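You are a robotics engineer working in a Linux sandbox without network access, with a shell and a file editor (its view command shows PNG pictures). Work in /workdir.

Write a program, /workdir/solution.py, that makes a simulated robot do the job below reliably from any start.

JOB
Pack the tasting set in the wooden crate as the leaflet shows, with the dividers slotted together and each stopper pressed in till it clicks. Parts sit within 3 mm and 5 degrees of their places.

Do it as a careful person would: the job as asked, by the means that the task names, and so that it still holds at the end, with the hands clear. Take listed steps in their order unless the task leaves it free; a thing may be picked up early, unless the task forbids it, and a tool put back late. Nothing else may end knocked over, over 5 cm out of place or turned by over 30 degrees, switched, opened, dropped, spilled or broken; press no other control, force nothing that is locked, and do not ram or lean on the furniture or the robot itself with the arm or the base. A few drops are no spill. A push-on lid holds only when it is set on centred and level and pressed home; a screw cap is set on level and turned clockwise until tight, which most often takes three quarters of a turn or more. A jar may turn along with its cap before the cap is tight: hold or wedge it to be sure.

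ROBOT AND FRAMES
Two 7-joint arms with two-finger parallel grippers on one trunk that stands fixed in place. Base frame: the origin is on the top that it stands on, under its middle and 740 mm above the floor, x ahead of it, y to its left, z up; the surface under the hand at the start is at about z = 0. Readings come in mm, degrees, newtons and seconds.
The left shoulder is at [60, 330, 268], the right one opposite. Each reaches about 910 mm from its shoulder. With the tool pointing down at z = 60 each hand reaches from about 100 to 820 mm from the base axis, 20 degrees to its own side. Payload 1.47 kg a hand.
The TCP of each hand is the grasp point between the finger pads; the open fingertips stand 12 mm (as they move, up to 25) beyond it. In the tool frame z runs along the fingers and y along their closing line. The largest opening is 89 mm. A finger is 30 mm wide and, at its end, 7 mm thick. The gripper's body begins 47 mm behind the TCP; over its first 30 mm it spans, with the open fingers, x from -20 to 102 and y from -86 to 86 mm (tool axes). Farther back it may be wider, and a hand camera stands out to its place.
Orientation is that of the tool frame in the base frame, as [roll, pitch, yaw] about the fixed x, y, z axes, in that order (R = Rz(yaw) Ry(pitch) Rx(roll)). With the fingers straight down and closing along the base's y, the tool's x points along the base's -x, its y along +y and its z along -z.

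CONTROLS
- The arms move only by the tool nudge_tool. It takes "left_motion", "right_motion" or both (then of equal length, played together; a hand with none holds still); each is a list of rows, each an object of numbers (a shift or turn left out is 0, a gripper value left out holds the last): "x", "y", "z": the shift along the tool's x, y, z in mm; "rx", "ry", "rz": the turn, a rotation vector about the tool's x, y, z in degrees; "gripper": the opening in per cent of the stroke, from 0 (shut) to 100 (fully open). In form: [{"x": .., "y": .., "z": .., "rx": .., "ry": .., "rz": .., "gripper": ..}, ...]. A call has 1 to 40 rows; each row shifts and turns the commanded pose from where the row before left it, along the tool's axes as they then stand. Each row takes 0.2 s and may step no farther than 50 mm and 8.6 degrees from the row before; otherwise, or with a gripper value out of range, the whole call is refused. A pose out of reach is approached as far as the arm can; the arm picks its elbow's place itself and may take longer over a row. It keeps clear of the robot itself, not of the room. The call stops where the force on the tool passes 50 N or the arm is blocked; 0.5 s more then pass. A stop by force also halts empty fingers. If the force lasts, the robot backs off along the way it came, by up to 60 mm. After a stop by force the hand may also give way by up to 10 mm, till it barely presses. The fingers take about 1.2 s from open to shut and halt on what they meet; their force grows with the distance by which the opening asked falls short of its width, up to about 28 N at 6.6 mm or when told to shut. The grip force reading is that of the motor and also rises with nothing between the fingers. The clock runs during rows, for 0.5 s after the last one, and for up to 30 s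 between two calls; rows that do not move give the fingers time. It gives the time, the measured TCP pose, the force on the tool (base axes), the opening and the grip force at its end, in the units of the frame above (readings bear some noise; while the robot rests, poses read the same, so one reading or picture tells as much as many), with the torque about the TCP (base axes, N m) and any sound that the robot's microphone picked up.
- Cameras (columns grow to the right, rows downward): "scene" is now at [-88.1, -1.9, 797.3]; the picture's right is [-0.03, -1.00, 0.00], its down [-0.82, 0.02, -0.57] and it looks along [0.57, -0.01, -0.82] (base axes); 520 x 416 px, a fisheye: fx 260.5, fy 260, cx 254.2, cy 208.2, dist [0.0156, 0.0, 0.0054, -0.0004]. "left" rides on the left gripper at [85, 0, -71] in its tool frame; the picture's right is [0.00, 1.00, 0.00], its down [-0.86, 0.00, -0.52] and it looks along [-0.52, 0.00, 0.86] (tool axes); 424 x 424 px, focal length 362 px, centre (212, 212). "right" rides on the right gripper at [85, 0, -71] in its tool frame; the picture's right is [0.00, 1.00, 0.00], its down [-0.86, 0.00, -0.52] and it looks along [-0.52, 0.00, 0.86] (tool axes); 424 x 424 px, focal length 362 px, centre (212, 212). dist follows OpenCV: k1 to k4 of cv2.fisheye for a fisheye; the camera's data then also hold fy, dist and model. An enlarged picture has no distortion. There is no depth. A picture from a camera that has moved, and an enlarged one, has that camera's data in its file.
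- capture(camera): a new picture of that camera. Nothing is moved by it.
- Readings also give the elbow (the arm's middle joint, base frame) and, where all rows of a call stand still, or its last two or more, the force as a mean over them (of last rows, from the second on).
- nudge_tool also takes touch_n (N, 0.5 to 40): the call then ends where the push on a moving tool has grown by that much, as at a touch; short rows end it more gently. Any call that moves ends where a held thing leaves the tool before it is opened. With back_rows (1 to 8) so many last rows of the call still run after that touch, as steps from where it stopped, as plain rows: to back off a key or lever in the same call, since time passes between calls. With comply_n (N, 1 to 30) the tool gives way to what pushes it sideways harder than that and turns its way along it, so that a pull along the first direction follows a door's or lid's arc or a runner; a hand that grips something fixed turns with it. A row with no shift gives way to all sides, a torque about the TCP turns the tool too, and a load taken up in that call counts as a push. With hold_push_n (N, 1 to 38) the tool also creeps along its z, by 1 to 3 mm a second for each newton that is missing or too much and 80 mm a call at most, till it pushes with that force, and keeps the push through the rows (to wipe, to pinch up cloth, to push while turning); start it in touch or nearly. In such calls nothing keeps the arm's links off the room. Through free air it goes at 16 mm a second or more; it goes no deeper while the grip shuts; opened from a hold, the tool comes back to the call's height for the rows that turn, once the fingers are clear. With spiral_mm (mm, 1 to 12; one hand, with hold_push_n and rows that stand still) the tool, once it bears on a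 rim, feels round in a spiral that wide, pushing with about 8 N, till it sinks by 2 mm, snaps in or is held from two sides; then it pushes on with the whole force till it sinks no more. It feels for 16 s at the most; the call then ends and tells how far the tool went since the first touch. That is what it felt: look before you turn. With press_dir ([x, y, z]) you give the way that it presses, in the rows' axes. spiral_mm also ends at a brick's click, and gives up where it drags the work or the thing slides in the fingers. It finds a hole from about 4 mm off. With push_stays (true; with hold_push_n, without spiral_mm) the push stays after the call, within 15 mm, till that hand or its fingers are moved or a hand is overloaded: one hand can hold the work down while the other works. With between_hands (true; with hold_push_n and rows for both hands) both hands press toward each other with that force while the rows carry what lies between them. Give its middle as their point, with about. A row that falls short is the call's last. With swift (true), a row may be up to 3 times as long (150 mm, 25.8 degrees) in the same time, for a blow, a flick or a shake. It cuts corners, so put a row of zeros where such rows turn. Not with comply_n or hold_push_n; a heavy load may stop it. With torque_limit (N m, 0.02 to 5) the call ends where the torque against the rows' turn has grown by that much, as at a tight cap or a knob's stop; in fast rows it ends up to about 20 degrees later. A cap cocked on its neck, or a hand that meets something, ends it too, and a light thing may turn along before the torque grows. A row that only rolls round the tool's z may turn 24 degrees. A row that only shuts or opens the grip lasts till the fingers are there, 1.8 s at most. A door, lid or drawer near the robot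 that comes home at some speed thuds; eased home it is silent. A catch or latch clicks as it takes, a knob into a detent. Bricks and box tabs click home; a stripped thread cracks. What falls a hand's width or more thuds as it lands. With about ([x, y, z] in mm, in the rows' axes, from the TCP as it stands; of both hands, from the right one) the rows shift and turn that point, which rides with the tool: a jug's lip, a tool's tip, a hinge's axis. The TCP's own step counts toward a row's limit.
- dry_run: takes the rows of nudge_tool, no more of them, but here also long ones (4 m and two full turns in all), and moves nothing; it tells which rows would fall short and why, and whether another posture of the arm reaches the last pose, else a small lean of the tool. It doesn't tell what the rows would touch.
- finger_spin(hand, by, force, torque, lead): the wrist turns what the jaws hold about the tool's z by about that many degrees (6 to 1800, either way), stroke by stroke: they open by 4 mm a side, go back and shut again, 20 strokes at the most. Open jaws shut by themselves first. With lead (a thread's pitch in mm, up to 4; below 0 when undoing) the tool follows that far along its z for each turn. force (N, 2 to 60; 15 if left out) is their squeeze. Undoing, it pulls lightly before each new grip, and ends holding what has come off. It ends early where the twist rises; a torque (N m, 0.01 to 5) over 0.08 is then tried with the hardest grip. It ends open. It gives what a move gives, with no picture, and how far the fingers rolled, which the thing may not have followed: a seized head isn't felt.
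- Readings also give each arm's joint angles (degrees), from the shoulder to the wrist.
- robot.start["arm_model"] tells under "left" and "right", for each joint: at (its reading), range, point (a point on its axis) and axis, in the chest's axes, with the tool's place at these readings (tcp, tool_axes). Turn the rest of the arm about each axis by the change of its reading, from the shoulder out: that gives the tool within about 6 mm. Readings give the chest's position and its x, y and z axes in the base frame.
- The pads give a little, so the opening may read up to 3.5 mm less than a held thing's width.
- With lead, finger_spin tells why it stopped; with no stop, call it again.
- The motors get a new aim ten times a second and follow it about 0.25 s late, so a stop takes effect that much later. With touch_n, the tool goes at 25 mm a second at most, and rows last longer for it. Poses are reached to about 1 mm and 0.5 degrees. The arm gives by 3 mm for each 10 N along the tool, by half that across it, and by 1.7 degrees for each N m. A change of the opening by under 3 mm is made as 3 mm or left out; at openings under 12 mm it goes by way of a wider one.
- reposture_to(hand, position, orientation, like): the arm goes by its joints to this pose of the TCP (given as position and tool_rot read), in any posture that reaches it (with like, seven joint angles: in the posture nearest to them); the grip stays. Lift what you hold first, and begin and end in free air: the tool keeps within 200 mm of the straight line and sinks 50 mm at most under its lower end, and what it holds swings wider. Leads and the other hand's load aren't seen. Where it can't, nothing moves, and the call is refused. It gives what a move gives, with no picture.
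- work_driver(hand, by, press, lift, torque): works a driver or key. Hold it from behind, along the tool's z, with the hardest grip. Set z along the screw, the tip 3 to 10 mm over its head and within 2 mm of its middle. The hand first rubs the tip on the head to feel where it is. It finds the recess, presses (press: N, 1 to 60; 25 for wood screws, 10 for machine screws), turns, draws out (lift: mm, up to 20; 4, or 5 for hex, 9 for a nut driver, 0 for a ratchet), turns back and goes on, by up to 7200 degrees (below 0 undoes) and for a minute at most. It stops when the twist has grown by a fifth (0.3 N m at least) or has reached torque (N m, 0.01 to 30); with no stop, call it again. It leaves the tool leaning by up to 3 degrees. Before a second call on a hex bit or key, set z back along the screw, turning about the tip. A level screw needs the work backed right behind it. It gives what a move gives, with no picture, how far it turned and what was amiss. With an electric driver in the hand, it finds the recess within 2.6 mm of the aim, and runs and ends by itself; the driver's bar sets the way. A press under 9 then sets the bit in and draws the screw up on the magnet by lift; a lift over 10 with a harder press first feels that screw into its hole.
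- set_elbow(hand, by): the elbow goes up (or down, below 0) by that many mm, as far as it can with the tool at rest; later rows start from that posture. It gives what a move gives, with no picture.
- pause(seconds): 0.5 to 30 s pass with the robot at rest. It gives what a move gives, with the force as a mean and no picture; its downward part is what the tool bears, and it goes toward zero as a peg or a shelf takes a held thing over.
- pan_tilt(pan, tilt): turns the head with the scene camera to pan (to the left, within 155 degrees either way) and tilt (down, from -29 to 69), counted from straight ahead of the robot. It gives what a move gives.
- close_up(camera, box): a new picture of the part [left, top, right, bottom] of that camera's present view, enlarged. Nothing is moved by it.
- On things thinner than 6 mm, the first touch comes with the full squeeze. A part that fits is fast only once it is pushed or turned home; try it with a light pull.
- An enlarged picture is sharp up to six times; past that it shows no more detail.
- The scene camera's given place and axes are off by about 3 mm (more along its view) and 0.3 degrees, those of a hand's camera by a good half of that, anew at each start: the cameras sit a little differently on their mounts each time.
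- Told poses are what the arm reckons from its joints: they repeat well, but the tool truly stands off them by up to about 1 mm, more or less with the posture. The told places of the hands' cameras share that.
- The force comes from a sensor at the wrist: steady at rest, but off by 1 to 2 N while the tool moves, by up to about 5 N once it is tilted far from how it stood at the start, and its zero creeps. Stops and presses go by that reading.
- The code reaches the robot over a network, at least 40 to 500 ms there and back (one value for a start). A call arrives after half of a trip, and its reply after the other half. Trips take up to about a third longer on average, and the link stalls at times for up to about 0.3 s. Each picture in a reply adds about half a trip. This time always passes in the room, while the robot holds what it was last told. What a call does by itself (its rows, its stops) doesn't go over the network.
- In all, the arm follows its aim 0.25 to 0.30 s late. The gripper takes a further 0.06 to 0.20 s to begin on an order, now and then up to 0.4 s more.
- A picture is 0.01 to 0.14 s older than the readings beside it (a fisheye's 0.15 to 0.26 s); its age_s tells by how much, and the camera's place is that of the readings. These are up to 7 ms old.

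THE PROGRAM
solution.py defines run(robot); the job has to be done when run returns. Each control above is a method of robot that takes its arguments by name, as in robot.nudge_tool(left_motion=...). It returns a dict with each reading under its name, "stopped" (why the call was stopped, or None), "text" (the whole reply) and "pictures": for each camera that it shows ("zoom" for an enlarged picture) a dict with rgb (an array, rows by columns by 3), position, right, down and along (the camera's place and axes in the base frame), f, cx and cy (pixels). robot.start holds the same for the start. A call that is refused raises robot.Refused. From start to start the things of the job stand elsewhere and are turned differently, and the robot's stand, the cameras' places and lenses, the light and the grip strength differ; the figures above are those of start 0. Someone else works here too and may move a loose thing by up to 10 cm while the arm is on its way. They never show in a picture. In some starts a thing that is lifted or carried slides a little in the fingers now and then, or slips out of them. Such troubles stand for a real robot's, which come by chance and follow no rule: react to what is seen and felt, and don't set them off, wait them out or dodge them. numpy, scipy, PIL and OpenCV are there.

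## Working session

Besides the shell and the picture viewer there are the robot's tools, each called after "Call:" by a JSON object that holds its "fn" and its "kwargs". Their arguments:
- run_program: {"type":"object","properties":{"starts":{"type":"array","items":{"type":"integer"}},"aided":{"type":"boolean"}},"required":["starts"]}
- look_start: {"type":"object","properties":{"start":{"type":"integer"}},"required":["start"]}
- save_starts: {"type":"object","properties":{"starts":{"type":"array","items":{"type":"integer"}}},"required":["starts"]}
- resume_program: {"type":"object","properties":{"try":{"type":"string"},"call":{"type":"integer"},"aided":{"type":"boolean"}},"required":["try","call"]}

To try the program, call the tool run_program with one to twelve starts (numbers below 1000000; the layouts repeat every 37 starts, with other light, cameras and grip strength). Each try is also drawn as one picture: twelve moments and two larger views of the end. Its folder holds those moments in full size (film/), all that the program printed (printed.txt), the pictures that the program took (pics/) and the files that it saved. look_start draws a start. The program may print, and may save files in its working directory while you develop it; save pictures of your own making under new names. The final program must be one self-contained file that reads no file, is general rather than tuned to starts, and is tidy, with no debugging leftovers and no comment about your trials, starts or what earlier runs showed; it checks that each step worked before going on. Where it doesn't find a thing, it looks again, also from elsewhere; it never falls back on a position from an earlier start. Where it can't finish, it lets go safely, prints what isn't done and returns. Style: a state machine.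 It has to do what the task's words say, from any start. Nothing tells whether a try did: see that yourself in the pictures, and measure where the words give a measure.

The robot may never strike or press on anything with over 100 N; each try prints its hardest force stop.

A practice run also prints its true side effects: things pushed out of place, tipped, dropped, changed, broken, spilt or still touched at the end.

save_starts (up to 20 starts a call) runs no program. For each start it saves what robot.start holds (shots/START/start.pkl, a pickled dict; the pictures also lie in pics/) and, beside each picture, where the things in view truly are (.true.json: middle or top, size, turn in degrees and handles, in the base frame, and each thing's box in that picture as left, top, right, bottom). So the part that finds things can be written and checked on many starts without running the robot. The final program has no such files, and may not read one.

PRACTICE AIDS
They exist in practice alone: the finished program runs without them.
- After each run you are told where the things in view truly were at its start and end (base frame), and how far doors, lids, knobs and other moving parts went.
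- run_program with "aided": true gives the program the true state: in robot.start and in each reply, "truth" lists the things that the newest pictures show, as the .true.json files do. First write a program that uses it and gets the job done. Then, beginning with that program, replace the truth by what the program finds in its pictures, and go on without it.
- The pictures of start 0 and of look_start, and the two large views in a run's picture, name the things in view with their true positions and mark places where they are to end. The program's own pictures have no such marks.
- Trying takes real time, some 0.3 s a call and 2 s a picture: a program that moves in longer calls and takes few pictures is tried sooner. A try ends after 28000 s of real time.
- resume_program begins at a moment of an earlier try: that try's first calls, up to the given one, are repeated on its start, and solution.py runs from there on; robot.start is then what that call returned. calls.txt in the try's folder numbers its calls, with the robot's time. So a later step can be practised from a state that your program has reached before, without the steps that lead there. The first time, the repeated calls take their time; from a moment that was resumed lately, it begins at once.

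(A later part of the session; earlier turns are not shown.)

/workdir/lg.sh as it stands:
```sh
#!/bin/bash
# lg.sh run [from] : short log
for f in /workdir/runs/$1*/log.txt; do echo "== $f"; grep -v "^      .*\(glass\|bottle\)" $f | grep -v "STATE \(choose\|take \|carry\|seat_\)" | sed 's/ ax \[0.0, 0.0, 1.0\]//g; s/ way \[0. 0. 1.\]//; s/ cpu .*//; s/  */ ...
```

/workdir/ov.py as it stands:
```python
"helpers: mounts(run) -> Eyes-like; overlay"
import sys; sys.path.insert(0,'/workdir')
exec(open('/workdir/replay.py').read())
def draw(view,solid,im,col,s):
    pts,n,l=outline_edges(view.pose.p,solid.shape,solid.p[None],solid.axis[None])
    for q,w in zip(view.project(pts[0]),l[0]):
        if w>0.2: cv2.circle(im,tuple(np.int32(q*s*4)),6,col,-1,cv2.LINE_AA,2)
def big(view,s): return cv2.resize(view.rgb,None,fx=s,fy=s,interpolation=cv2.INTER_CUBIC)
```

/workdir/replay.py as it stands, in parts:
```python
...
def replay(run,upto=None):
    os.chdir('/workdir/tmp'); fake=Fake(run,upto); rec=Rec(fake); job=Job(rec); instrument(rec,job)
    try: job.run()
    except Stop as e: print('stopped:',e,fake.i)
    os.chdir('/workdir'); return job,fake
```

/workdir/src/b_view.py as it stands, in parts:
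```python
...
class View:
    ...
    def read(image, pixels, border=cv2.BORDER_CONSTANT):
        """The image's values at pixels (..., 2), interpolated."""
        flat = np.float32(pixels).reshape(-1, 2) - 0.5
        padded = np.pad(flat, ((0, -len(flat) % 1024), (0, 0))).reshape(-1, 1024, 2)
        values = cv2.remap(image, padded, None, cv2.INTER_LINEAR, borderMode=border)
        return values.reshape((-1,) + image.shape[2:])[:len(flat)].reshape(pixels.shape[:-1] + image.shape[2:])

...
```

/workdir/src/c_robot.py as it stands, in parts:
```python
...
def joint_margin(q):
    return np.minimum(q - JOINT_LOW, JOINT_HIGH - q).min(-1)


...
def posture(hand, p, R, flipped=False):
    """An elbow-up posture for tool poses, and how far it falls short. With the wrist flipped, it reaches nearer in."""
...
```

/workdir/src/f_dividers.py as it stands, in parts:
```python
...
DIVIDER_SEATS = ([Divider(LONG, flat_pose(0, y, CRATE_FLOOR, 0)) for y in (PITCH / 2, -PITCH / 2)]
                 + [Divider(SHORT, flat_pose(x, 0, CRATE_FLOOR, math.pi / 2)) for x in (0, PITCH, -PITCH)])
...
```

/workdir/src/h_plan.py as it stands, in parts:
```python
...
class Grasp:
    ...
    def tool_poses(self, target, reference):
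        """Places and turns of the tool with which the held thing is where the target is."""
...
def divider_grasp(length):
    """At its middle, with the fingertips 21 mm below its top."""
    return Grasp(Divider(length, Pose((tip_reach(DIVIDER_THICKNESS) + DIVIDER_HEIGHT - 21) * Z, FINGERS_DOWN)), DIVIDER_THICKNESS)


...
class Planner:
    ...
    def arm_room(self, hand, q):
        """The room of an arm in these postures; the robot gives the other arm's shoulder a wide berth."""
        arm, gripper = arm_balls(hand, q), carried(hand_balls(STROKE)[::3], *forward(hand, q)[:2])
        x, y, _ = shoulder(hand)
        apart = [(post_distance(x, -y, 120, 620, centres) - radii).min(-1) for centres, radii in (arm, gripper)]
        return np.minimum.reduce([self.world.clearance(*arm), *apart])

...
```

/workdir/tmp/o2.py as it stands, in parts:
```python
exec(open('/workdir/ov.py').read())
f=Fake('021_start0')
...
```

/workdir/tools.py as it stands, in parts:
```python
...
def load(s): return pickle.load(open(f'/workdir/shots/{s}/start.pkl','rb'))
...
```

```bash
cd /workdir && W=170 ./lg.sh 022_start1 | grep -B14 -A12 "TROUBLE carry"; python3 - <<'E'
import pickle,glob,numpy as np
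first,calls=pickle.load(open('/workdir/runs/022_start1/calls.pkl','rb'))
for i,(n,k,r) in enumerate(calls):
    if isinstance(r,dict) and r.get('stopped') and 'left the tool' in r['stopped']:
        print(i,r['text'][-400:]); print([[round(v) for v in row.values()] for row in k['left_motion']])
        for j in range(i-6,i+12):
            n,k,r=calls[j]
            if 'left_position' in r: print(j,n,r['clock'],r['left_position'],r['left_tool_rot'],r['left_finger_gap'],[(t['centre'],t['yaw'],t['tilt']) for t in r.get('truth',[]) if 'short' in t['name']] if j in(i-1,i,i+11) else '')
print([t for t in calls[-1][2]['truth'] if 'short' in t['name']])
E
W=170 ./lg.sh 022_start2 | grep -B8 -A3 -m1 "TROUBLE"
```

```text
214/407 crate sight_crate [366.7 30. ] -90.1 q0.62 [array([365., 30.])]
214/407 crate sight_crate [366. 30.6] -90.1 q0.55 [array([365., 30.])]
218/417 lower 42.0 xy [ 0.2 -0.8] F [-0.3, 0.3, 0.1]
219/419 shift [-0. -0. -4.] [365.7 28.8 103.5] F [-4.8 0.4 6. ]
220/420 shift [-1.8 0. 4. ] [365.5 29.2 105.4] F [ 0.3 -0.4 0.4]
222/427 sink 0.1
225/432 STATE tamp_divider
229/439 gap 0.0
232/446 lower 0.7 xy [ 0.4 -0.5] F [0.2, 0.0, 0.3]
235/450 plan short divider [325.7 289.2 9. ] yaw -90.1 left b0 w3 c0/13/0 lean 0/0 to short divider [366.4 -26.9 63. ] yaw -0.1
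243/459 div short divider [326.1 289.8 9. ] yaw -90.4 q0.37 err [ 1.1 -0.2 -0.5] tilt 0
247/468 gap 2.9
251/473 held short divider [326.3 289.6 78.9] yaw 89.5 err [ 0.3 -0.4 0.4] tilt 0
253/475 ['heard: thud']
253/475 TROUBLE carry stopped in row 6 (left hand): the held thing left the tool; the commanded pose is now the measured one
253/475 STATE recover
254/477 STATE survey
261/494 REPOSTURE left
263/494 crate find_crate [366.3 29.8] -90.2 q0.66 [array([365., 30.])]
263/494 mat [356. 29.5] q0.38
299/558 crate survey [366.1 29.5] -90.2 q0.63 [array([365., 30.])]
299/558 STATE take_stock
299/558 identify 8 views; unseen []
299/558 STATE find_rack
302/569 drift right [ 74. -12. -62. -1. -17. 3. 15.] [ -78. -8. 0. 105. 0. 82. -108.]
303/572 REPOSTURE right
309/586 drift left [-32. -4. 29. -1. 18. 4. -16.] [ 14. -32. -1. 151. 3. 60. -78.]
252 les: [-74.6, -7.5, -3.1, 105.2, -0.7, 82.3, -107.8]
right_elbow: [61.1, -344.0, 564.9]
left joints allow a turn about the tool's z of: [150.0, -270.0]
chest position: [0.0, -0.1, 268.1]
chest axes: [[1.0, 0.0002, 0.0], [-0.0002, 1.0, 0.0], [0.0, 0.0, 1.0]]
head pan, tilt: [-3.0, 62.0]
heard: thud
stopped in row 6 (left hand): the held thing left the tool; the commanded pose is now the measured one
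[[0, 0, -19, 0, 0, 0], [0, 0, -19, 0, 0, 0], [], [], [20, -11, 0, 0, 1, 7], [20, -12, 0, 0, 1, 7], [19, -13, 0, 0, 0, 7], [18, -14, 1, 0, 0, 7], [17, -15, 1, 0, 0, 7], [16, -16, 1, 0, 0, 6], [15, -17, 1, 0, 0, 6], [14, -18, 1, 0, 0, 6], [13, -19, 1, 0, 0, 6], [12, -20, 0, 0, 0, 6], [11, -21, -3, 0, 0, 6], [10, -22, -3, 0, 0, 6], [9, -23, -3, 0, 0, 6], [8, -23, -4, 0, -1, 6], [0, 0, 0, 0, 0, 0], []]
246 nudge_tool 468.4 [326.4, 289.9, 57.1] [179.8, 0.2, -90.4] 2.9 
247 nudge_tool 470.3 [326.6, 290.6, 127.1] [179.9, 0.3, -90.5] 2.9 
248 nudge_tool 471.5 [326.4, 289.6, 127.0] [179.9, 0.3, -90.5] 2.9 
249 pause 472.8 [326.4, 289.6, 127.0] [179.9, 0.3, -90.5] 2.9 
252 nudge_tool 475.3 [335.6, 270.7, 164.6] [179.8, -0.3, -97.0] 0.0 [([283.0, 290.0, 32.0], -90.0, 7), ([306.0, 289.0, 30.0], -90.0, 72), ([366.0, 30.0, 38.0], 180.0, 0)]
253 pause 476.6 [335.7, 270.6, 164.6] [179.9, -0.5, -97.0] 0.0 
255 nudge_tool 485.7 [41.2, 763.6, 303.6] [179.2, 1.2, 157.8] 88.8 
256 nudge_tool 488.6 [-129.6, 749.1, 331.9] [179.8, 0.0, -150.1] 88.8 
257 nudge_tool 489.8 [-129.5, 750.2, 329.2] [179.8, 0.0, -150.1] 88.8 
258 nudge_tool 491.1 [-129.7, 750.3, 330.2] [179.8, 0.0, -150.1] 88.8 
259 pause 492.3 [-129.7, 750.3, 330.2] [179.8, 0.0, -150.1] 88.8 
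260 reposture_to 493.7 [-130.2, 750.0, 329.9] [179.8, 0.1, -150.1] 88.8 
[{'name': 'short divider', 'centre': [283.0, 290.0, 32.0], 'size': [166.0, 3.0, 45.0], 'yaw': -90.0, 'tilt': 7, 'foot_top_z': [9.0, 54.0]}, {'name': 'short divider', 'centre': [306.0, 289.0, 30.0], 'size': [166.0, 3.0, 45.0], 'yaw': -90.0, 'tilt': 72, 'foot_top_z': [22.0, 38.0]}, {'name': 'short divider', 'centre': [366.0, 30.0, 38.0], 'size': [166.0, 3.0, 45.0], 'yaw': 180.0, 'tilt': 0, 'foot_top_z': [15.0, 60.0]}]
222/361 crate sight_crate [314.3 30.2] -89.8 q0.63 [array([315., 30.])]
222/361 crate sight_crate [315.1 29.1] -89.9 q0.59 [array([315., 30.])]
228/375 lower 0.1 xy [ 0.8 -0.5] F [0.4, 0.6, 0.6]
232/381 STATE tamp_divider
236/386 gap 0.0
240/393 lower 0.4 xy [0.4 0.2] F [-0.2, 0.5, 1.1]
242/396 plan short divider [274.9 290. 9. ] yaw -90.0 None
242/396 plan short divider [234.9 290.4 9. ] yaw -89.9 None
242/396 TROUBLE choose nothing of this step can be reached
242/396 STATE recover
243/397 STATE survey
249/414 REPOSTURE left
```

View /workdir/runs/022_start1/film.png

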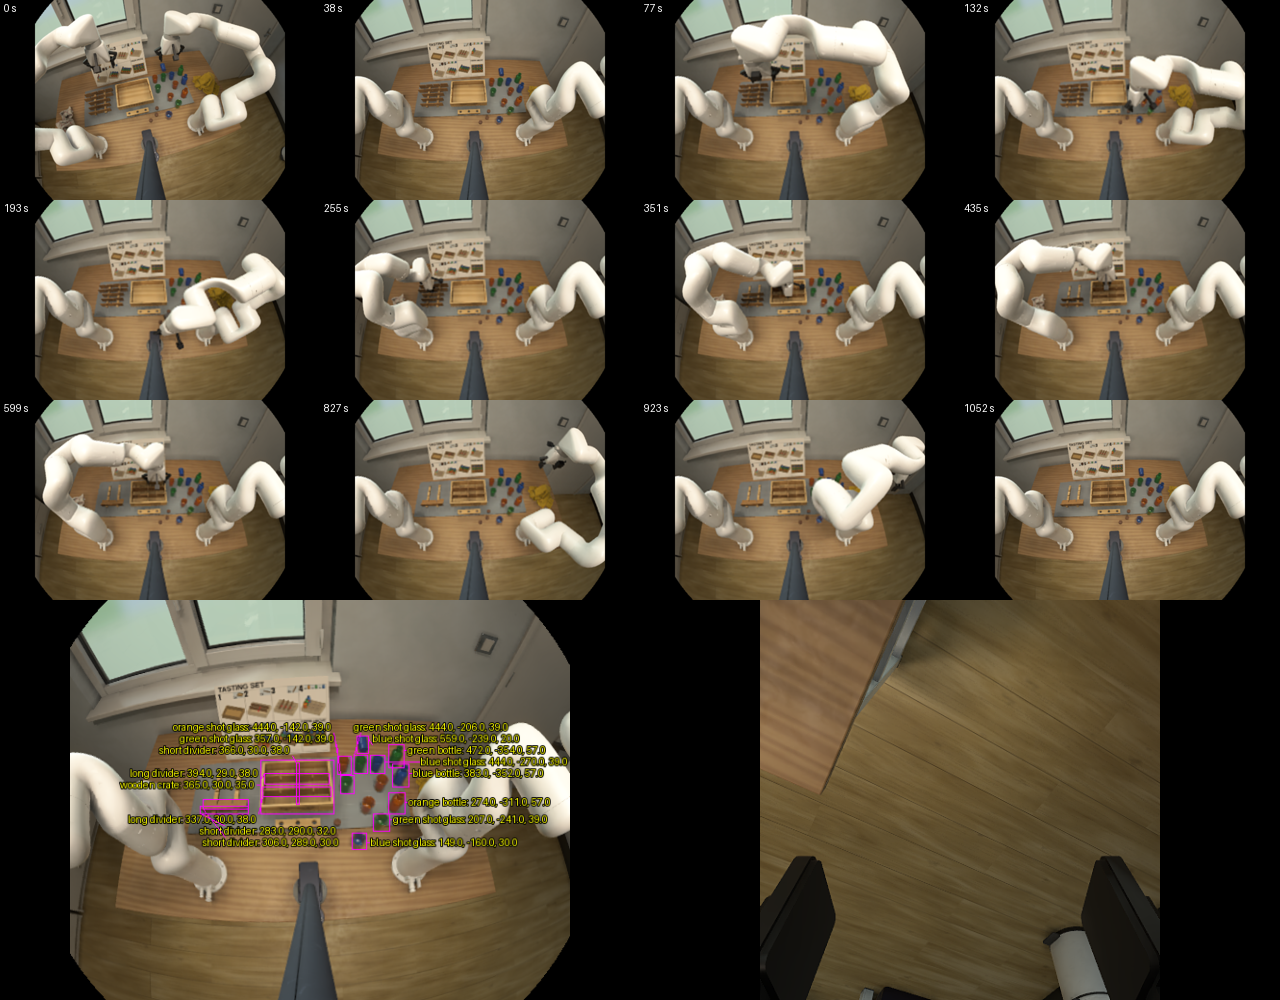

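```bash
cd /workdir
W=170 ./lg.sh 022_start0 | grep -v "crate sight" | grep -A200 "plan orange bottle" | grep -v "drift\|REPOST" | head -120 | cut -c1-140
```

```text
300/504 plan orange bottle [ 231.8 -248.2 56.5] right b-15 w23 c1/7/6 lean 15/15 to orange bottle [258.3 215.3 63.5]
300/504 NO ROUTE [315.5 186.6 154.1] [-130. 750. 330.]
315/533 fit track orange bottle [ 231.6 -249.6 56.5] moved [-0.1 -1.4 0. ] 0deg q0.45 err [-0.4 -0.6 -0.5] tilt 0
318/540 gap 22.5
322/544 fit sight_grasp orange bottle [ 228.8 -251.4 124.5] ax [-0.01, -0.0, 1.0] moved [-2.4 -1.4 -1.8] 1deg q0.47 err [-3.2 -2.4 -1.5] til
322/544 held orange bottle [ 231.2 -250. 126.3] ax [-0.0, 0.0, 1.0] err [-0.8 -1. 0.3] tilt 0
327/552 fit sight_grasp orange bottle [256.3 214.3 132.2] ax [0.04, 0.03, 1.0] moved [-1.6 -0.9 -1. ] 3deg q0.38 err [-1.7 -0.7 -1.8] tilt 0
327/552 fit sight_grasp orange bottle [252. 211.8 130.5] ax [0.05, 0.03, 1.0] moved [-5.9 -3.4 -2.7] 3deg q0.42 err [-6. -3.2 -3.5] tilt 0
327/552 held orange bottle [256.3 214.3 132.2] ax [0.04, 0.03, 1.0] err [-1.7 -0.7 -1.8] tilt 0
334/561 lower -1.2 xy [ 0.1 -0. ] F [0.3, 0.3, 0.7]
339/566 fit sight_packed orange bottle [262.8 217.6 62.5] moved [4.3 2.6 0. ] 0deg q0.48 err [ 0.8 0.6 -0.5] tilt 0
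339/566 offset orange bottle [-2.6 4.3]
339/566 STATE set_again
339/566 plan orange bottle [262.8 217.6 62.5] right b0 w23 c0/3/3 lean 0/0 to orange bottle [258.5 215. 63.5]
344/570 fit track orange bottle [262.1 217.9 62.5] moved [-0.7 0.3 0. ] 0deg q0.46 err [ 0.1 0.9 -0.5] tilt 0
348/578 gap 21.9
351/580 fit sight_grasp orange bottle [258.7 216.4 131.3] ax [0.08, 0.04, 1.0] moved [-2.9 -1.7 -0.9] 5deg q0.41 err [-3.3 -0.6 -0.7] tilt 0
351/580 fit sight_grasp orange bottle [255.8 214.8 127.3] ax [0.03, 0.02, 1.0] moved [-5.9 -3.3 -4.9] 2deg q0.36 err [-6.2 -2.2 -4.7] tilt 0
351/580 held orange bottle [258.7 216.4 131.3] ax [0.08, 0.04, 1.0] err [-3.3 -0.6 -0.7] tilt 0
356/585 fit sight_grasp orange bottle [256.2 213.2 129.3] ax [-0.04, -0.02, 1.0] moved [-2.7 -1.5 -4.2] 3deg q0.37 err [-5.8 -2.8 -5.7] tilt
356/585 held orange bottle [259. 214.7 133.5] ax [0.0, -0.0, 1.0] err [-3. -1.3 -1.5] tilt 5
360/589 lower 42.0 xy [-0.2 0.1] F [-0.3, 0.5, 0.9]
368/597 fit sight_grasp orange bottle [255.5 213.4 129.6] ax [-0.05, -0.03, 1.0] moved [-2.7 -1.5 -4.5] 3deg q0.36 err [-5.5 -2.6 -5.4] tilt
368/597 held orange bottle [258.2 214.9 134.2] err [-2.8 -1.1 -0.8] tilt 5
372/602 lower 41.6 xy [-0.4 0.5] F [0.1, 0.4, 0.8]
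383/612 fit sight_grasp orange bottle [256.7 214.5 128.6] ax [-0.05, -0.03, 1.0] moved [-2.5 -1.4 -4.6] 4deg q0.37 err [-5.3 -2.5 -6.4] tilt
383/612 held orange bottle [259.2 215.9 133.3] ax [0.0, -0.0, 1.0] err [-2.8 -1.1 -1.7] tilt 5
385/615 lower 42.0 xy [0.1 1.1] F [-0.1, 0.4, 1.0]
394/623 fit sight_grasp orange bottle [253.6 212.9 129.3] ax [-0.04, -0.02, 1.0] moved [-2.8 -1.6 -4.3] 3deg q0.37 err [-5.4 -2.1 -5.7] tilt
394/623 held orange bottle [256.4 214.5 133.6] err [-2.6 -0.5 -1.4] tilt 5
398/630 lower 0.1 xy [-0.1 0.6] F [0.1, 0.7, 0.6]
403/634 fit sight_packed orange bottle [263.6 218.6 62.5] moved [5.4 3.4 0. ] 0deg q0.44 err [ 0.6 0.6 -0.5] tilt 0
403/634 offset orange bottle [-3.4 5.4]
403/634 STATE set_again
403/634 plan orange bottle [263.6 218.6 62.5] right b0 w23 c0/0/0 lean 0/0 to orange bottle [258.1 215.2 63.5]
408/638 fit track orange bottle [263.2 218.4 62.5] moved [-0.4 -0.2 0. ] 0deg q0.51 err [ 0.2 0.4 -0.5] tilt 0
412/646 gap 21.9
416/650 fit sight_grasp orange bottle [260.4 217. 130.7] ax [0.07, 0.04, 1.0] moved [-2.9 -1.7 -1.2] 5deg q0.43 err [-2.6 -1. -1.3] tilt 0
416/650 fit sight_grasp orange bottle [257.7 215.5 127.2] ax [0.03, 0.02, 1.0] moved [-5.6 -3.2 -4.7] 2deg q0.37 err [-5.3 -2.5 -4.8] tilt 0
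416/650 held orange bottle [260.4 217. 130.7] ax [0.07, 0.04, 1.0] err [-2.6 -1. -1.3] tilt 0
422/655 fit sight_grasp orange bottle [255.8 213.4 130.4] ax [-0.03, -0.01, 1.0] moved [-2.4 -1.4 -3.5] 2deg q0.40 err [-5.2 -2.6 -4.6] tilt
422/655 held orange bottle [258.2 214.8 133.9] ax [-0.0, 0.0, 1.0] err [-2.8 -1.2 -1.1] tilt 5
424/658 lower 41.7 xy [0.3 0.5] F [-0.3, 0.1, 0.9]
432/665 fit sight_grasp orange bottle [255.9 213.8 130.3] ax [-0.03, -0.02, 1.0] moved [-2.8 -1.6 -4. ] 2deg q0.38 err [-5.1 -2.2 -5.7] tilt
432/665 held orange bottle [258.7 215.4 134.3] ax [-0.0, -0.0, 1.0] err [-2.3 -0.6 -1.7] tilt 5
436/670 lower 42.0 xy [ 0.3 -0.6] F [-0.2, 0.4, 0.8]
447/680 fit sight_grasp orange bottle [256.9 214.4 129.6] ax [-0.03, -0.02, 1.0] moved [-2.5 -1.4 -3.5] 2deg q0.39 err [-5.1 -2.6 -4.4] tilt
447/680 held orange bottle [259.4 215.8 133.1] ax [0.0, -0.0, 1.0] err [-2.6 -1.2 -0.9] tilt 5
449/683 lower 41.9 xy [-0.5 0.7] F [-0.6, 0.4, 1.5]
458/692 fit sight_grasp orange bottle [255.4 213.5 132.2] ax [-0.01, -0.01, 1.0] moved [-1.1 -0.6 -1.6] 1deg q0.44 err [-3.6 -1.5 -2.8] tilt
458/692 held orange bottle [256.6 214.2 133.8] ax [-0.0, -0.0, 1.0] err [-2.4 -0.8 -1.2] tilt 5
465/701 lower 0.0 xy [-0.1 0.6] F [-0.4, 0.5, 0.9]
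471/707 fit sight_packed orange bottle [261.2 219. 62.5] moved [3. 3.4 0. ] 0deg q0.52 err [ 0.2 1. -0.5] tilt 0
471/707 offset orange bottle [-3.4 3. ]
471/707 plan blue bottle [ 307.3 -263.3 56.5] right b0 w23 c0/3/0 lean 0/0 to blue bottle [372.2 215.2 63.5]
476/713 fit track blue bottle [ 308.8 -264.3 56.5] moved [ 1.5 -1. 0. ] 0deg q0.55 err [-0.2 -0.3 -0.5] tilt 0
480/721 gap 22.8
484/724 fit sight_grasp blue bottle [ 305.7 -266.6 123.5] ax [-0.01, -0.0, 1.0] moved [-3. -1.7 -3.5] 0deg q0.45 err [-2.3 -1.6 -3.5] tilt 1
484/724 held blue bottle [ 308.7 -264.9 126.9] ax [-0.0, 0.0, 1.0] err [ 0.7 0.1 -0.1] tilt 1
491/734 fit sight_grasp blue bottle [370.3 214.3 131.9] ax [0.02, 0.01, 1.0] moved [-1.7 -1. -1.5] 2deg q0.52 err [-1.7 -0.7 -2.1] tilt 1
491/734 fit sight_grasp blue bottle [368.9 213.5 130.1] ax [0.0, -0.0, 1.0] moved [-3.1 -1.7 -3.3] 0deg q0.54 err [-3.1 -1.5 -3.9] tilt 1
491/734 held blue bottle [372. 215.3 133.4] ax [-0.0, -0.0, 1.0] err [-0. 0.3 -0.6] tilt 1
497/743 lower -0.8 xy [0.5 0.5] F [-0.4, 0.4, 0.6]
504/749 fit sight_packed blue bottle [372.7 217.1 62.5] moved [0.2 1.9 0. ] 0deg q0.73 err [-0.3 0.1 -0.5] tilt 0
504/749 offset blue bottle [-1.9 0.1]
504/749 plan green bottle [ 382. -264.2 56.5] right b0 w23 c0/1/0 lean 0/0 to green bottle [315.6 215.6 63.5]
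511/757 fit track green bottle [ 383.3 -263.9 56.5] moved [1.3 0.3 0. ] 0deg q0.56 err [ 0.3 0.1 -0.5] tilt 0
515/765 gap 22.8
518/768 fit sight_grasp green bottle [ 381.4 -265.1 125.2] ax [0.02, 0.01, 1.0] moved [-1.4 -0.8 -1.3] 1deg q0.57 err [-0.6 -0.1 -1.8] tilt 
518/768 fit sight_grasp green bottle [ 380. -265.8 123.5] ax [-0.0, -0.0, 1.0] moved [-2.7 -1.5 -3. ] 0deg q0.57 err [-2. -0.8 -3.5] tilt 0
518/768 held green bottle [ 382.8 -264.3 126.5] ax [0.0, -0.0, 1.0] err [ 0.8 0.7 -0.5] tilt 0
524/776 fit sight_grasp green bottle [313. 214. 131.7] ax [0.05, 0.03, 1.0] moved [-2.9 -1.7 -1.3] 4deg q0.52 err [-3. -1. -1.3] tilt 1
524/776 fit sight_grasp green bottle [311.9 213.4 129.1] ax [0.01, 0.01, 1.0] moved [-4. -2.3 -3.9] 1deg q0.51 err [-4.1 -1.6 -3.9] tilt 1
524/776 held green bottle [313. 214. 131.7] ax [0.05, 0.03, 1.0] err [-3. -1. -1.3] tilt 1
531/785 lower -1.1 xy [0. 0.8] F [0.1, 0.3, 0.3]
537/791 fit sight_packed green bottle [320.9 219.5 62.5] moved [5.8 3.9 0. ] 0deg q0.70 err [ 0.9 0.5 -0.5] tilt 0
537/791 offset green bottle [-3.9 5.8]
537/791 STATE set_again
537/791 plan green bottle [320.9 219.5 62.5] right b0 w23 c0/0/0 lean 0/0 to green bottle [315.1 215.6 63.5]
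543/796 fit track green bottle [320.8 218.7 62.5] moved [-0.2 -0.8 0. ] 0deg q0.69 err [ 0.8 -0.3 -0.5] tilt 0
547/803 gap 22.8
552/808 fit sight_grasp green bottle [317.8 216.4 131.2] ax [0.05, 0.03, 1.0] moved [-2.7 -1.6 -1.9] 3deg q0.50 err [-2.2 -1.6 -1.8] tilt 0
552/808 fit sight_grasp green bottle [316.5 215.7 129.2] ax [0.02, 0.02, 1.0] moved [-3.9 -2.3 -3.9] 1deg q0.53 err [-3.5 -2.3 -3.8] tilt 0
552/808 held green bottle [317.8 216.4 131.2] ax [0.05, 0.03, 1.0] err [-2.2 -1.6 -1.8] tilt 0
558/812 fit sight_grasp green bottle [314.4 215.1 130.3] ax [-0.05, -0.03, 1.0] moved [-1.2 -0.7 -3. ] 3deg q0.53 err [-3.6 -1.9 -4.7] tilt 
558/812 held green bottle [315.5 215.8 133.3] ax [-0.0, -0.0, 1.0] err [-2.5 -1.2 -1.7] tilt 4
565/822 lower -1.1 xy [0.3 0.3] F [0.7, 0.7, 0.4]
570/826 fit sight_packed green bottle [320.8 218.5 62.5] moved [5.6 3.1 0. ] 0deg q0.69 err [ 0.8 0.5 -0.5] tilt 0
570/826 offset green bottle [-3.1 5.6]
570/826 STATE set_again
570/826 plan green bottle [320.8 218.5 62.5] right b0 w23 c0/0/0 lean 0/0 to green bottle [315.2 215.3 63.5]
577/832 fit track green bottle [321. 218.4 62.5] moved [ 0.2 -0.1 0. ] 0deg q0.69 err [ 1. 0.4 -0.5] tilt 0
581/840 gap 22.8
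582/841 TROUBLE take stopped in row 5 (right hand): the held thing left the tool; the commanded pose is now the measured one
582/841 STATE recover
585/844 STATE survey
594/860 crate find_crate [314.9 130.1] -90.0 q0.70 [array([315., 130.])]
594/860 mat [304.9 130.3] q0.34
627/911 crate survey [315.1 130.2] -90.2 q0.66 [array([315., 130.])]
627/911 STATE take_stock
627/911 identify 8 views; unseen [] 
642/944 identify 11 views; unseen [] 
642/944 plan stopper [194.3 34.3 22.5] ax [-0.0, -0.01, 1.0] right b-15 w24 c2/5/4 lean 15/15 to stopper [372.5 217.4 120. ]
649/952 fit track stopper [194.8 33.7 22.5] ax [-0.0, -0.01, 1.0] moved [ 0.5 -0.6 0. ] 0deg q0.44 
652/959 gap 23.7
656/961 held stopper [194.8 33.2 92.9] ax [0.0, -0.0, 1.0] 
662/967 fit sight_grasp stopper [370.4 217.8 188.1] ax [0.11, -0.03, 0.99] moved [-2.4 0.7 -1.7] 6deg q0.51 
662/967 held stopper [372.8 217.1 189.8] ax [0.0, -0.0, 1.0] 
663/967 fit sight_packed blue bottle [373. 217.1 62.5] moved [0.2 0.2 0. ] 0deg q0.70 err [ 0. 0.1 -0.5] tilt 0
663/967 offset blue bottle [-2. 0.3]
666/975 lower 1.2 xy [0.1 0.7] F [-0.7, -0.3, 0.3]
670/980 STATE press_stopper
676/984 fit press_stopper stopper [372. 217.5 110. ] moved [-0.7 0. 0. ] 0deg q0.65 
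677/986 gap 0.0
682/994 lower 0.2 xy [0.8 0.4] F [-0.8, 0.0, 1.0]
683/995 shift [-0. -0. -2.5] [372.9 218.1 146.1] F [-0.9 -0.5 3.4]
684/996 shift [-0.1 -0.1 -2.5] [372.7 218. 145.9] F [-0.6 -0.8 6.9]
685/997 shift [ 0. -0.1 -2.5] [372.9 218.1 145.9] F [-1.8 -1.4 9.4]
686/998 shift [-0.1 -0.2 -2.5] [372.9 218.4 145.8] F [-1.7 -2.2 13.2]
687/999 shift [-0.1 -0.5 -2.5] [373. 218.9 146. ] F [-2. -2.5 15.7]
```

```bash
cd /workdir && cat > tmp/p1.py <<'E'
exec(open('/workdir/ov.py').read())
job,f=replay('022_start2',242)
pl=job.planner; w=job.world
for th in w.racked:
    g=divider_grasp(th.length)
    for seat in DIVIDER_SEATS[3:]:
      goal=job.goal(seat,th)[0]
      for hand,fl in (('left',False),('left',True),('right',False)):
        out=[]
        for t in (th,goal):
            p,R=g.tool_poses(t,Y); q,sh=posture(hand,p,R,fl)
            out.append((sh.round(),np.degrees(joint_margin(q)).round(),pl.arm_room(hand,q).round()))
        print(th.p,hand,fl,out)
p,R=g.tool_poses(goal,Y); print(np.degrees(posture('left',p,R,True)[0]))
E
python3 tmp/p1.py | sed 's/array//g'
```

```text
Trouble in state choose: nothing of this step can be reached
stopped: end 242
[274.9 290.    9. ] left False [(([0., 0.]), ([3., 3.]), ([-35., -35.])), (([0., 0.]), ([48., 48.]), ([15., 15.]))]
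[274.9 290.    9. ] left True [(([0., 0.]), ([18., 18.]), ([15., 15.])), (([119., 119.]), ([2., 2.]), ([15., 15.]))]
[274.9 290.    9. ] right False [(([0., 0.]), ([71., 15.]), ([15., 15.])), (([0., 0.]), ([39., 39.]), ([15., 15.]))]
[274.9 290.    9. ] left False [(([0., 0.]), ([3., 3.]), ([-35., -35.])), (([0., 0.]), ([30., 30.]), ([15., 15.]))]
[274.9 290.    9. ] left True [(([0., 0.]), ([18., 18.]), ([15., 15.])), (([0., 0.]), ([9., 9.]), ([15., 15.]))]
[274.9 290.    9. ] right False [(([0., 0.]), ([71., 15.]), ([15., 15.])), (([0., 0.]), ([53., 59.]), ([15., 15.]))]
[234.9 290.4   9. ] left False [(([82., 82.]), ([2., 2.]), ([-25., -25.])), (([0., 0.]), ([48., 48.]), ([15., 15.]))]
[234.9 290.4   9. ] left True [(([0., 0.]), ([20., 20.]), ([15., 15.])), (([119., 119.]), ([2., 2.]), ([15., 15.]))]
[234.9 290.4   9. ] right False [(([0., 0.]), ([73., 13.]), ([-21., -18.])), (([0., 0.]), ([39., 39.]), ([15., 15.]))]
[234.9 290.4   9. ] left False [(([82., 82.]), ([2., 2.]), ([-25., -25.])), (([0., 0.]), ([30., 30.]), ([15., 15.]))]
[234.9 290.4   9. ] left True [(([0., 0.]), ([20., 20.]), ([15., 15.])), (([0., 0.]), ([9., 9.]), ([15., 15.]))]
[234.9 290.4   9. ] right False [(([0., 0.]), ([73., 13.]), ([-21., -18.])), (([0., 0.]), ([53., 59.]), ([15., 15.]))]
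[[ 166.4  -34.4 -104.6  122.3  138.6  -55.8   85.4]
 [ 166.4  -34.4 -104.6  122.3  138.6  -55.8  -94.6]]
```

```bash
cd /workdir; ls; wc -l src/*
```

```text
base.py
build.py
cl.py
dev.py
devtail.py
ed.py
exp.py
kin.py
lg.sh
ov.py
pic.py
pics
replay.py
runs
shots
solution.py
src
start0
tmp
tools.py
   127 src/a_geometry.py
   151 src/b_view.py
   164 src/c_robot.py
   138 src/d_fixtures.py
   303 src/e_solids.py
    81 src/f_dividers.py
   139 src/g_world.py
   249 src/h_plan.py
   178 src/i_arm.py
   627 src/j_job.py
  2157 total
```

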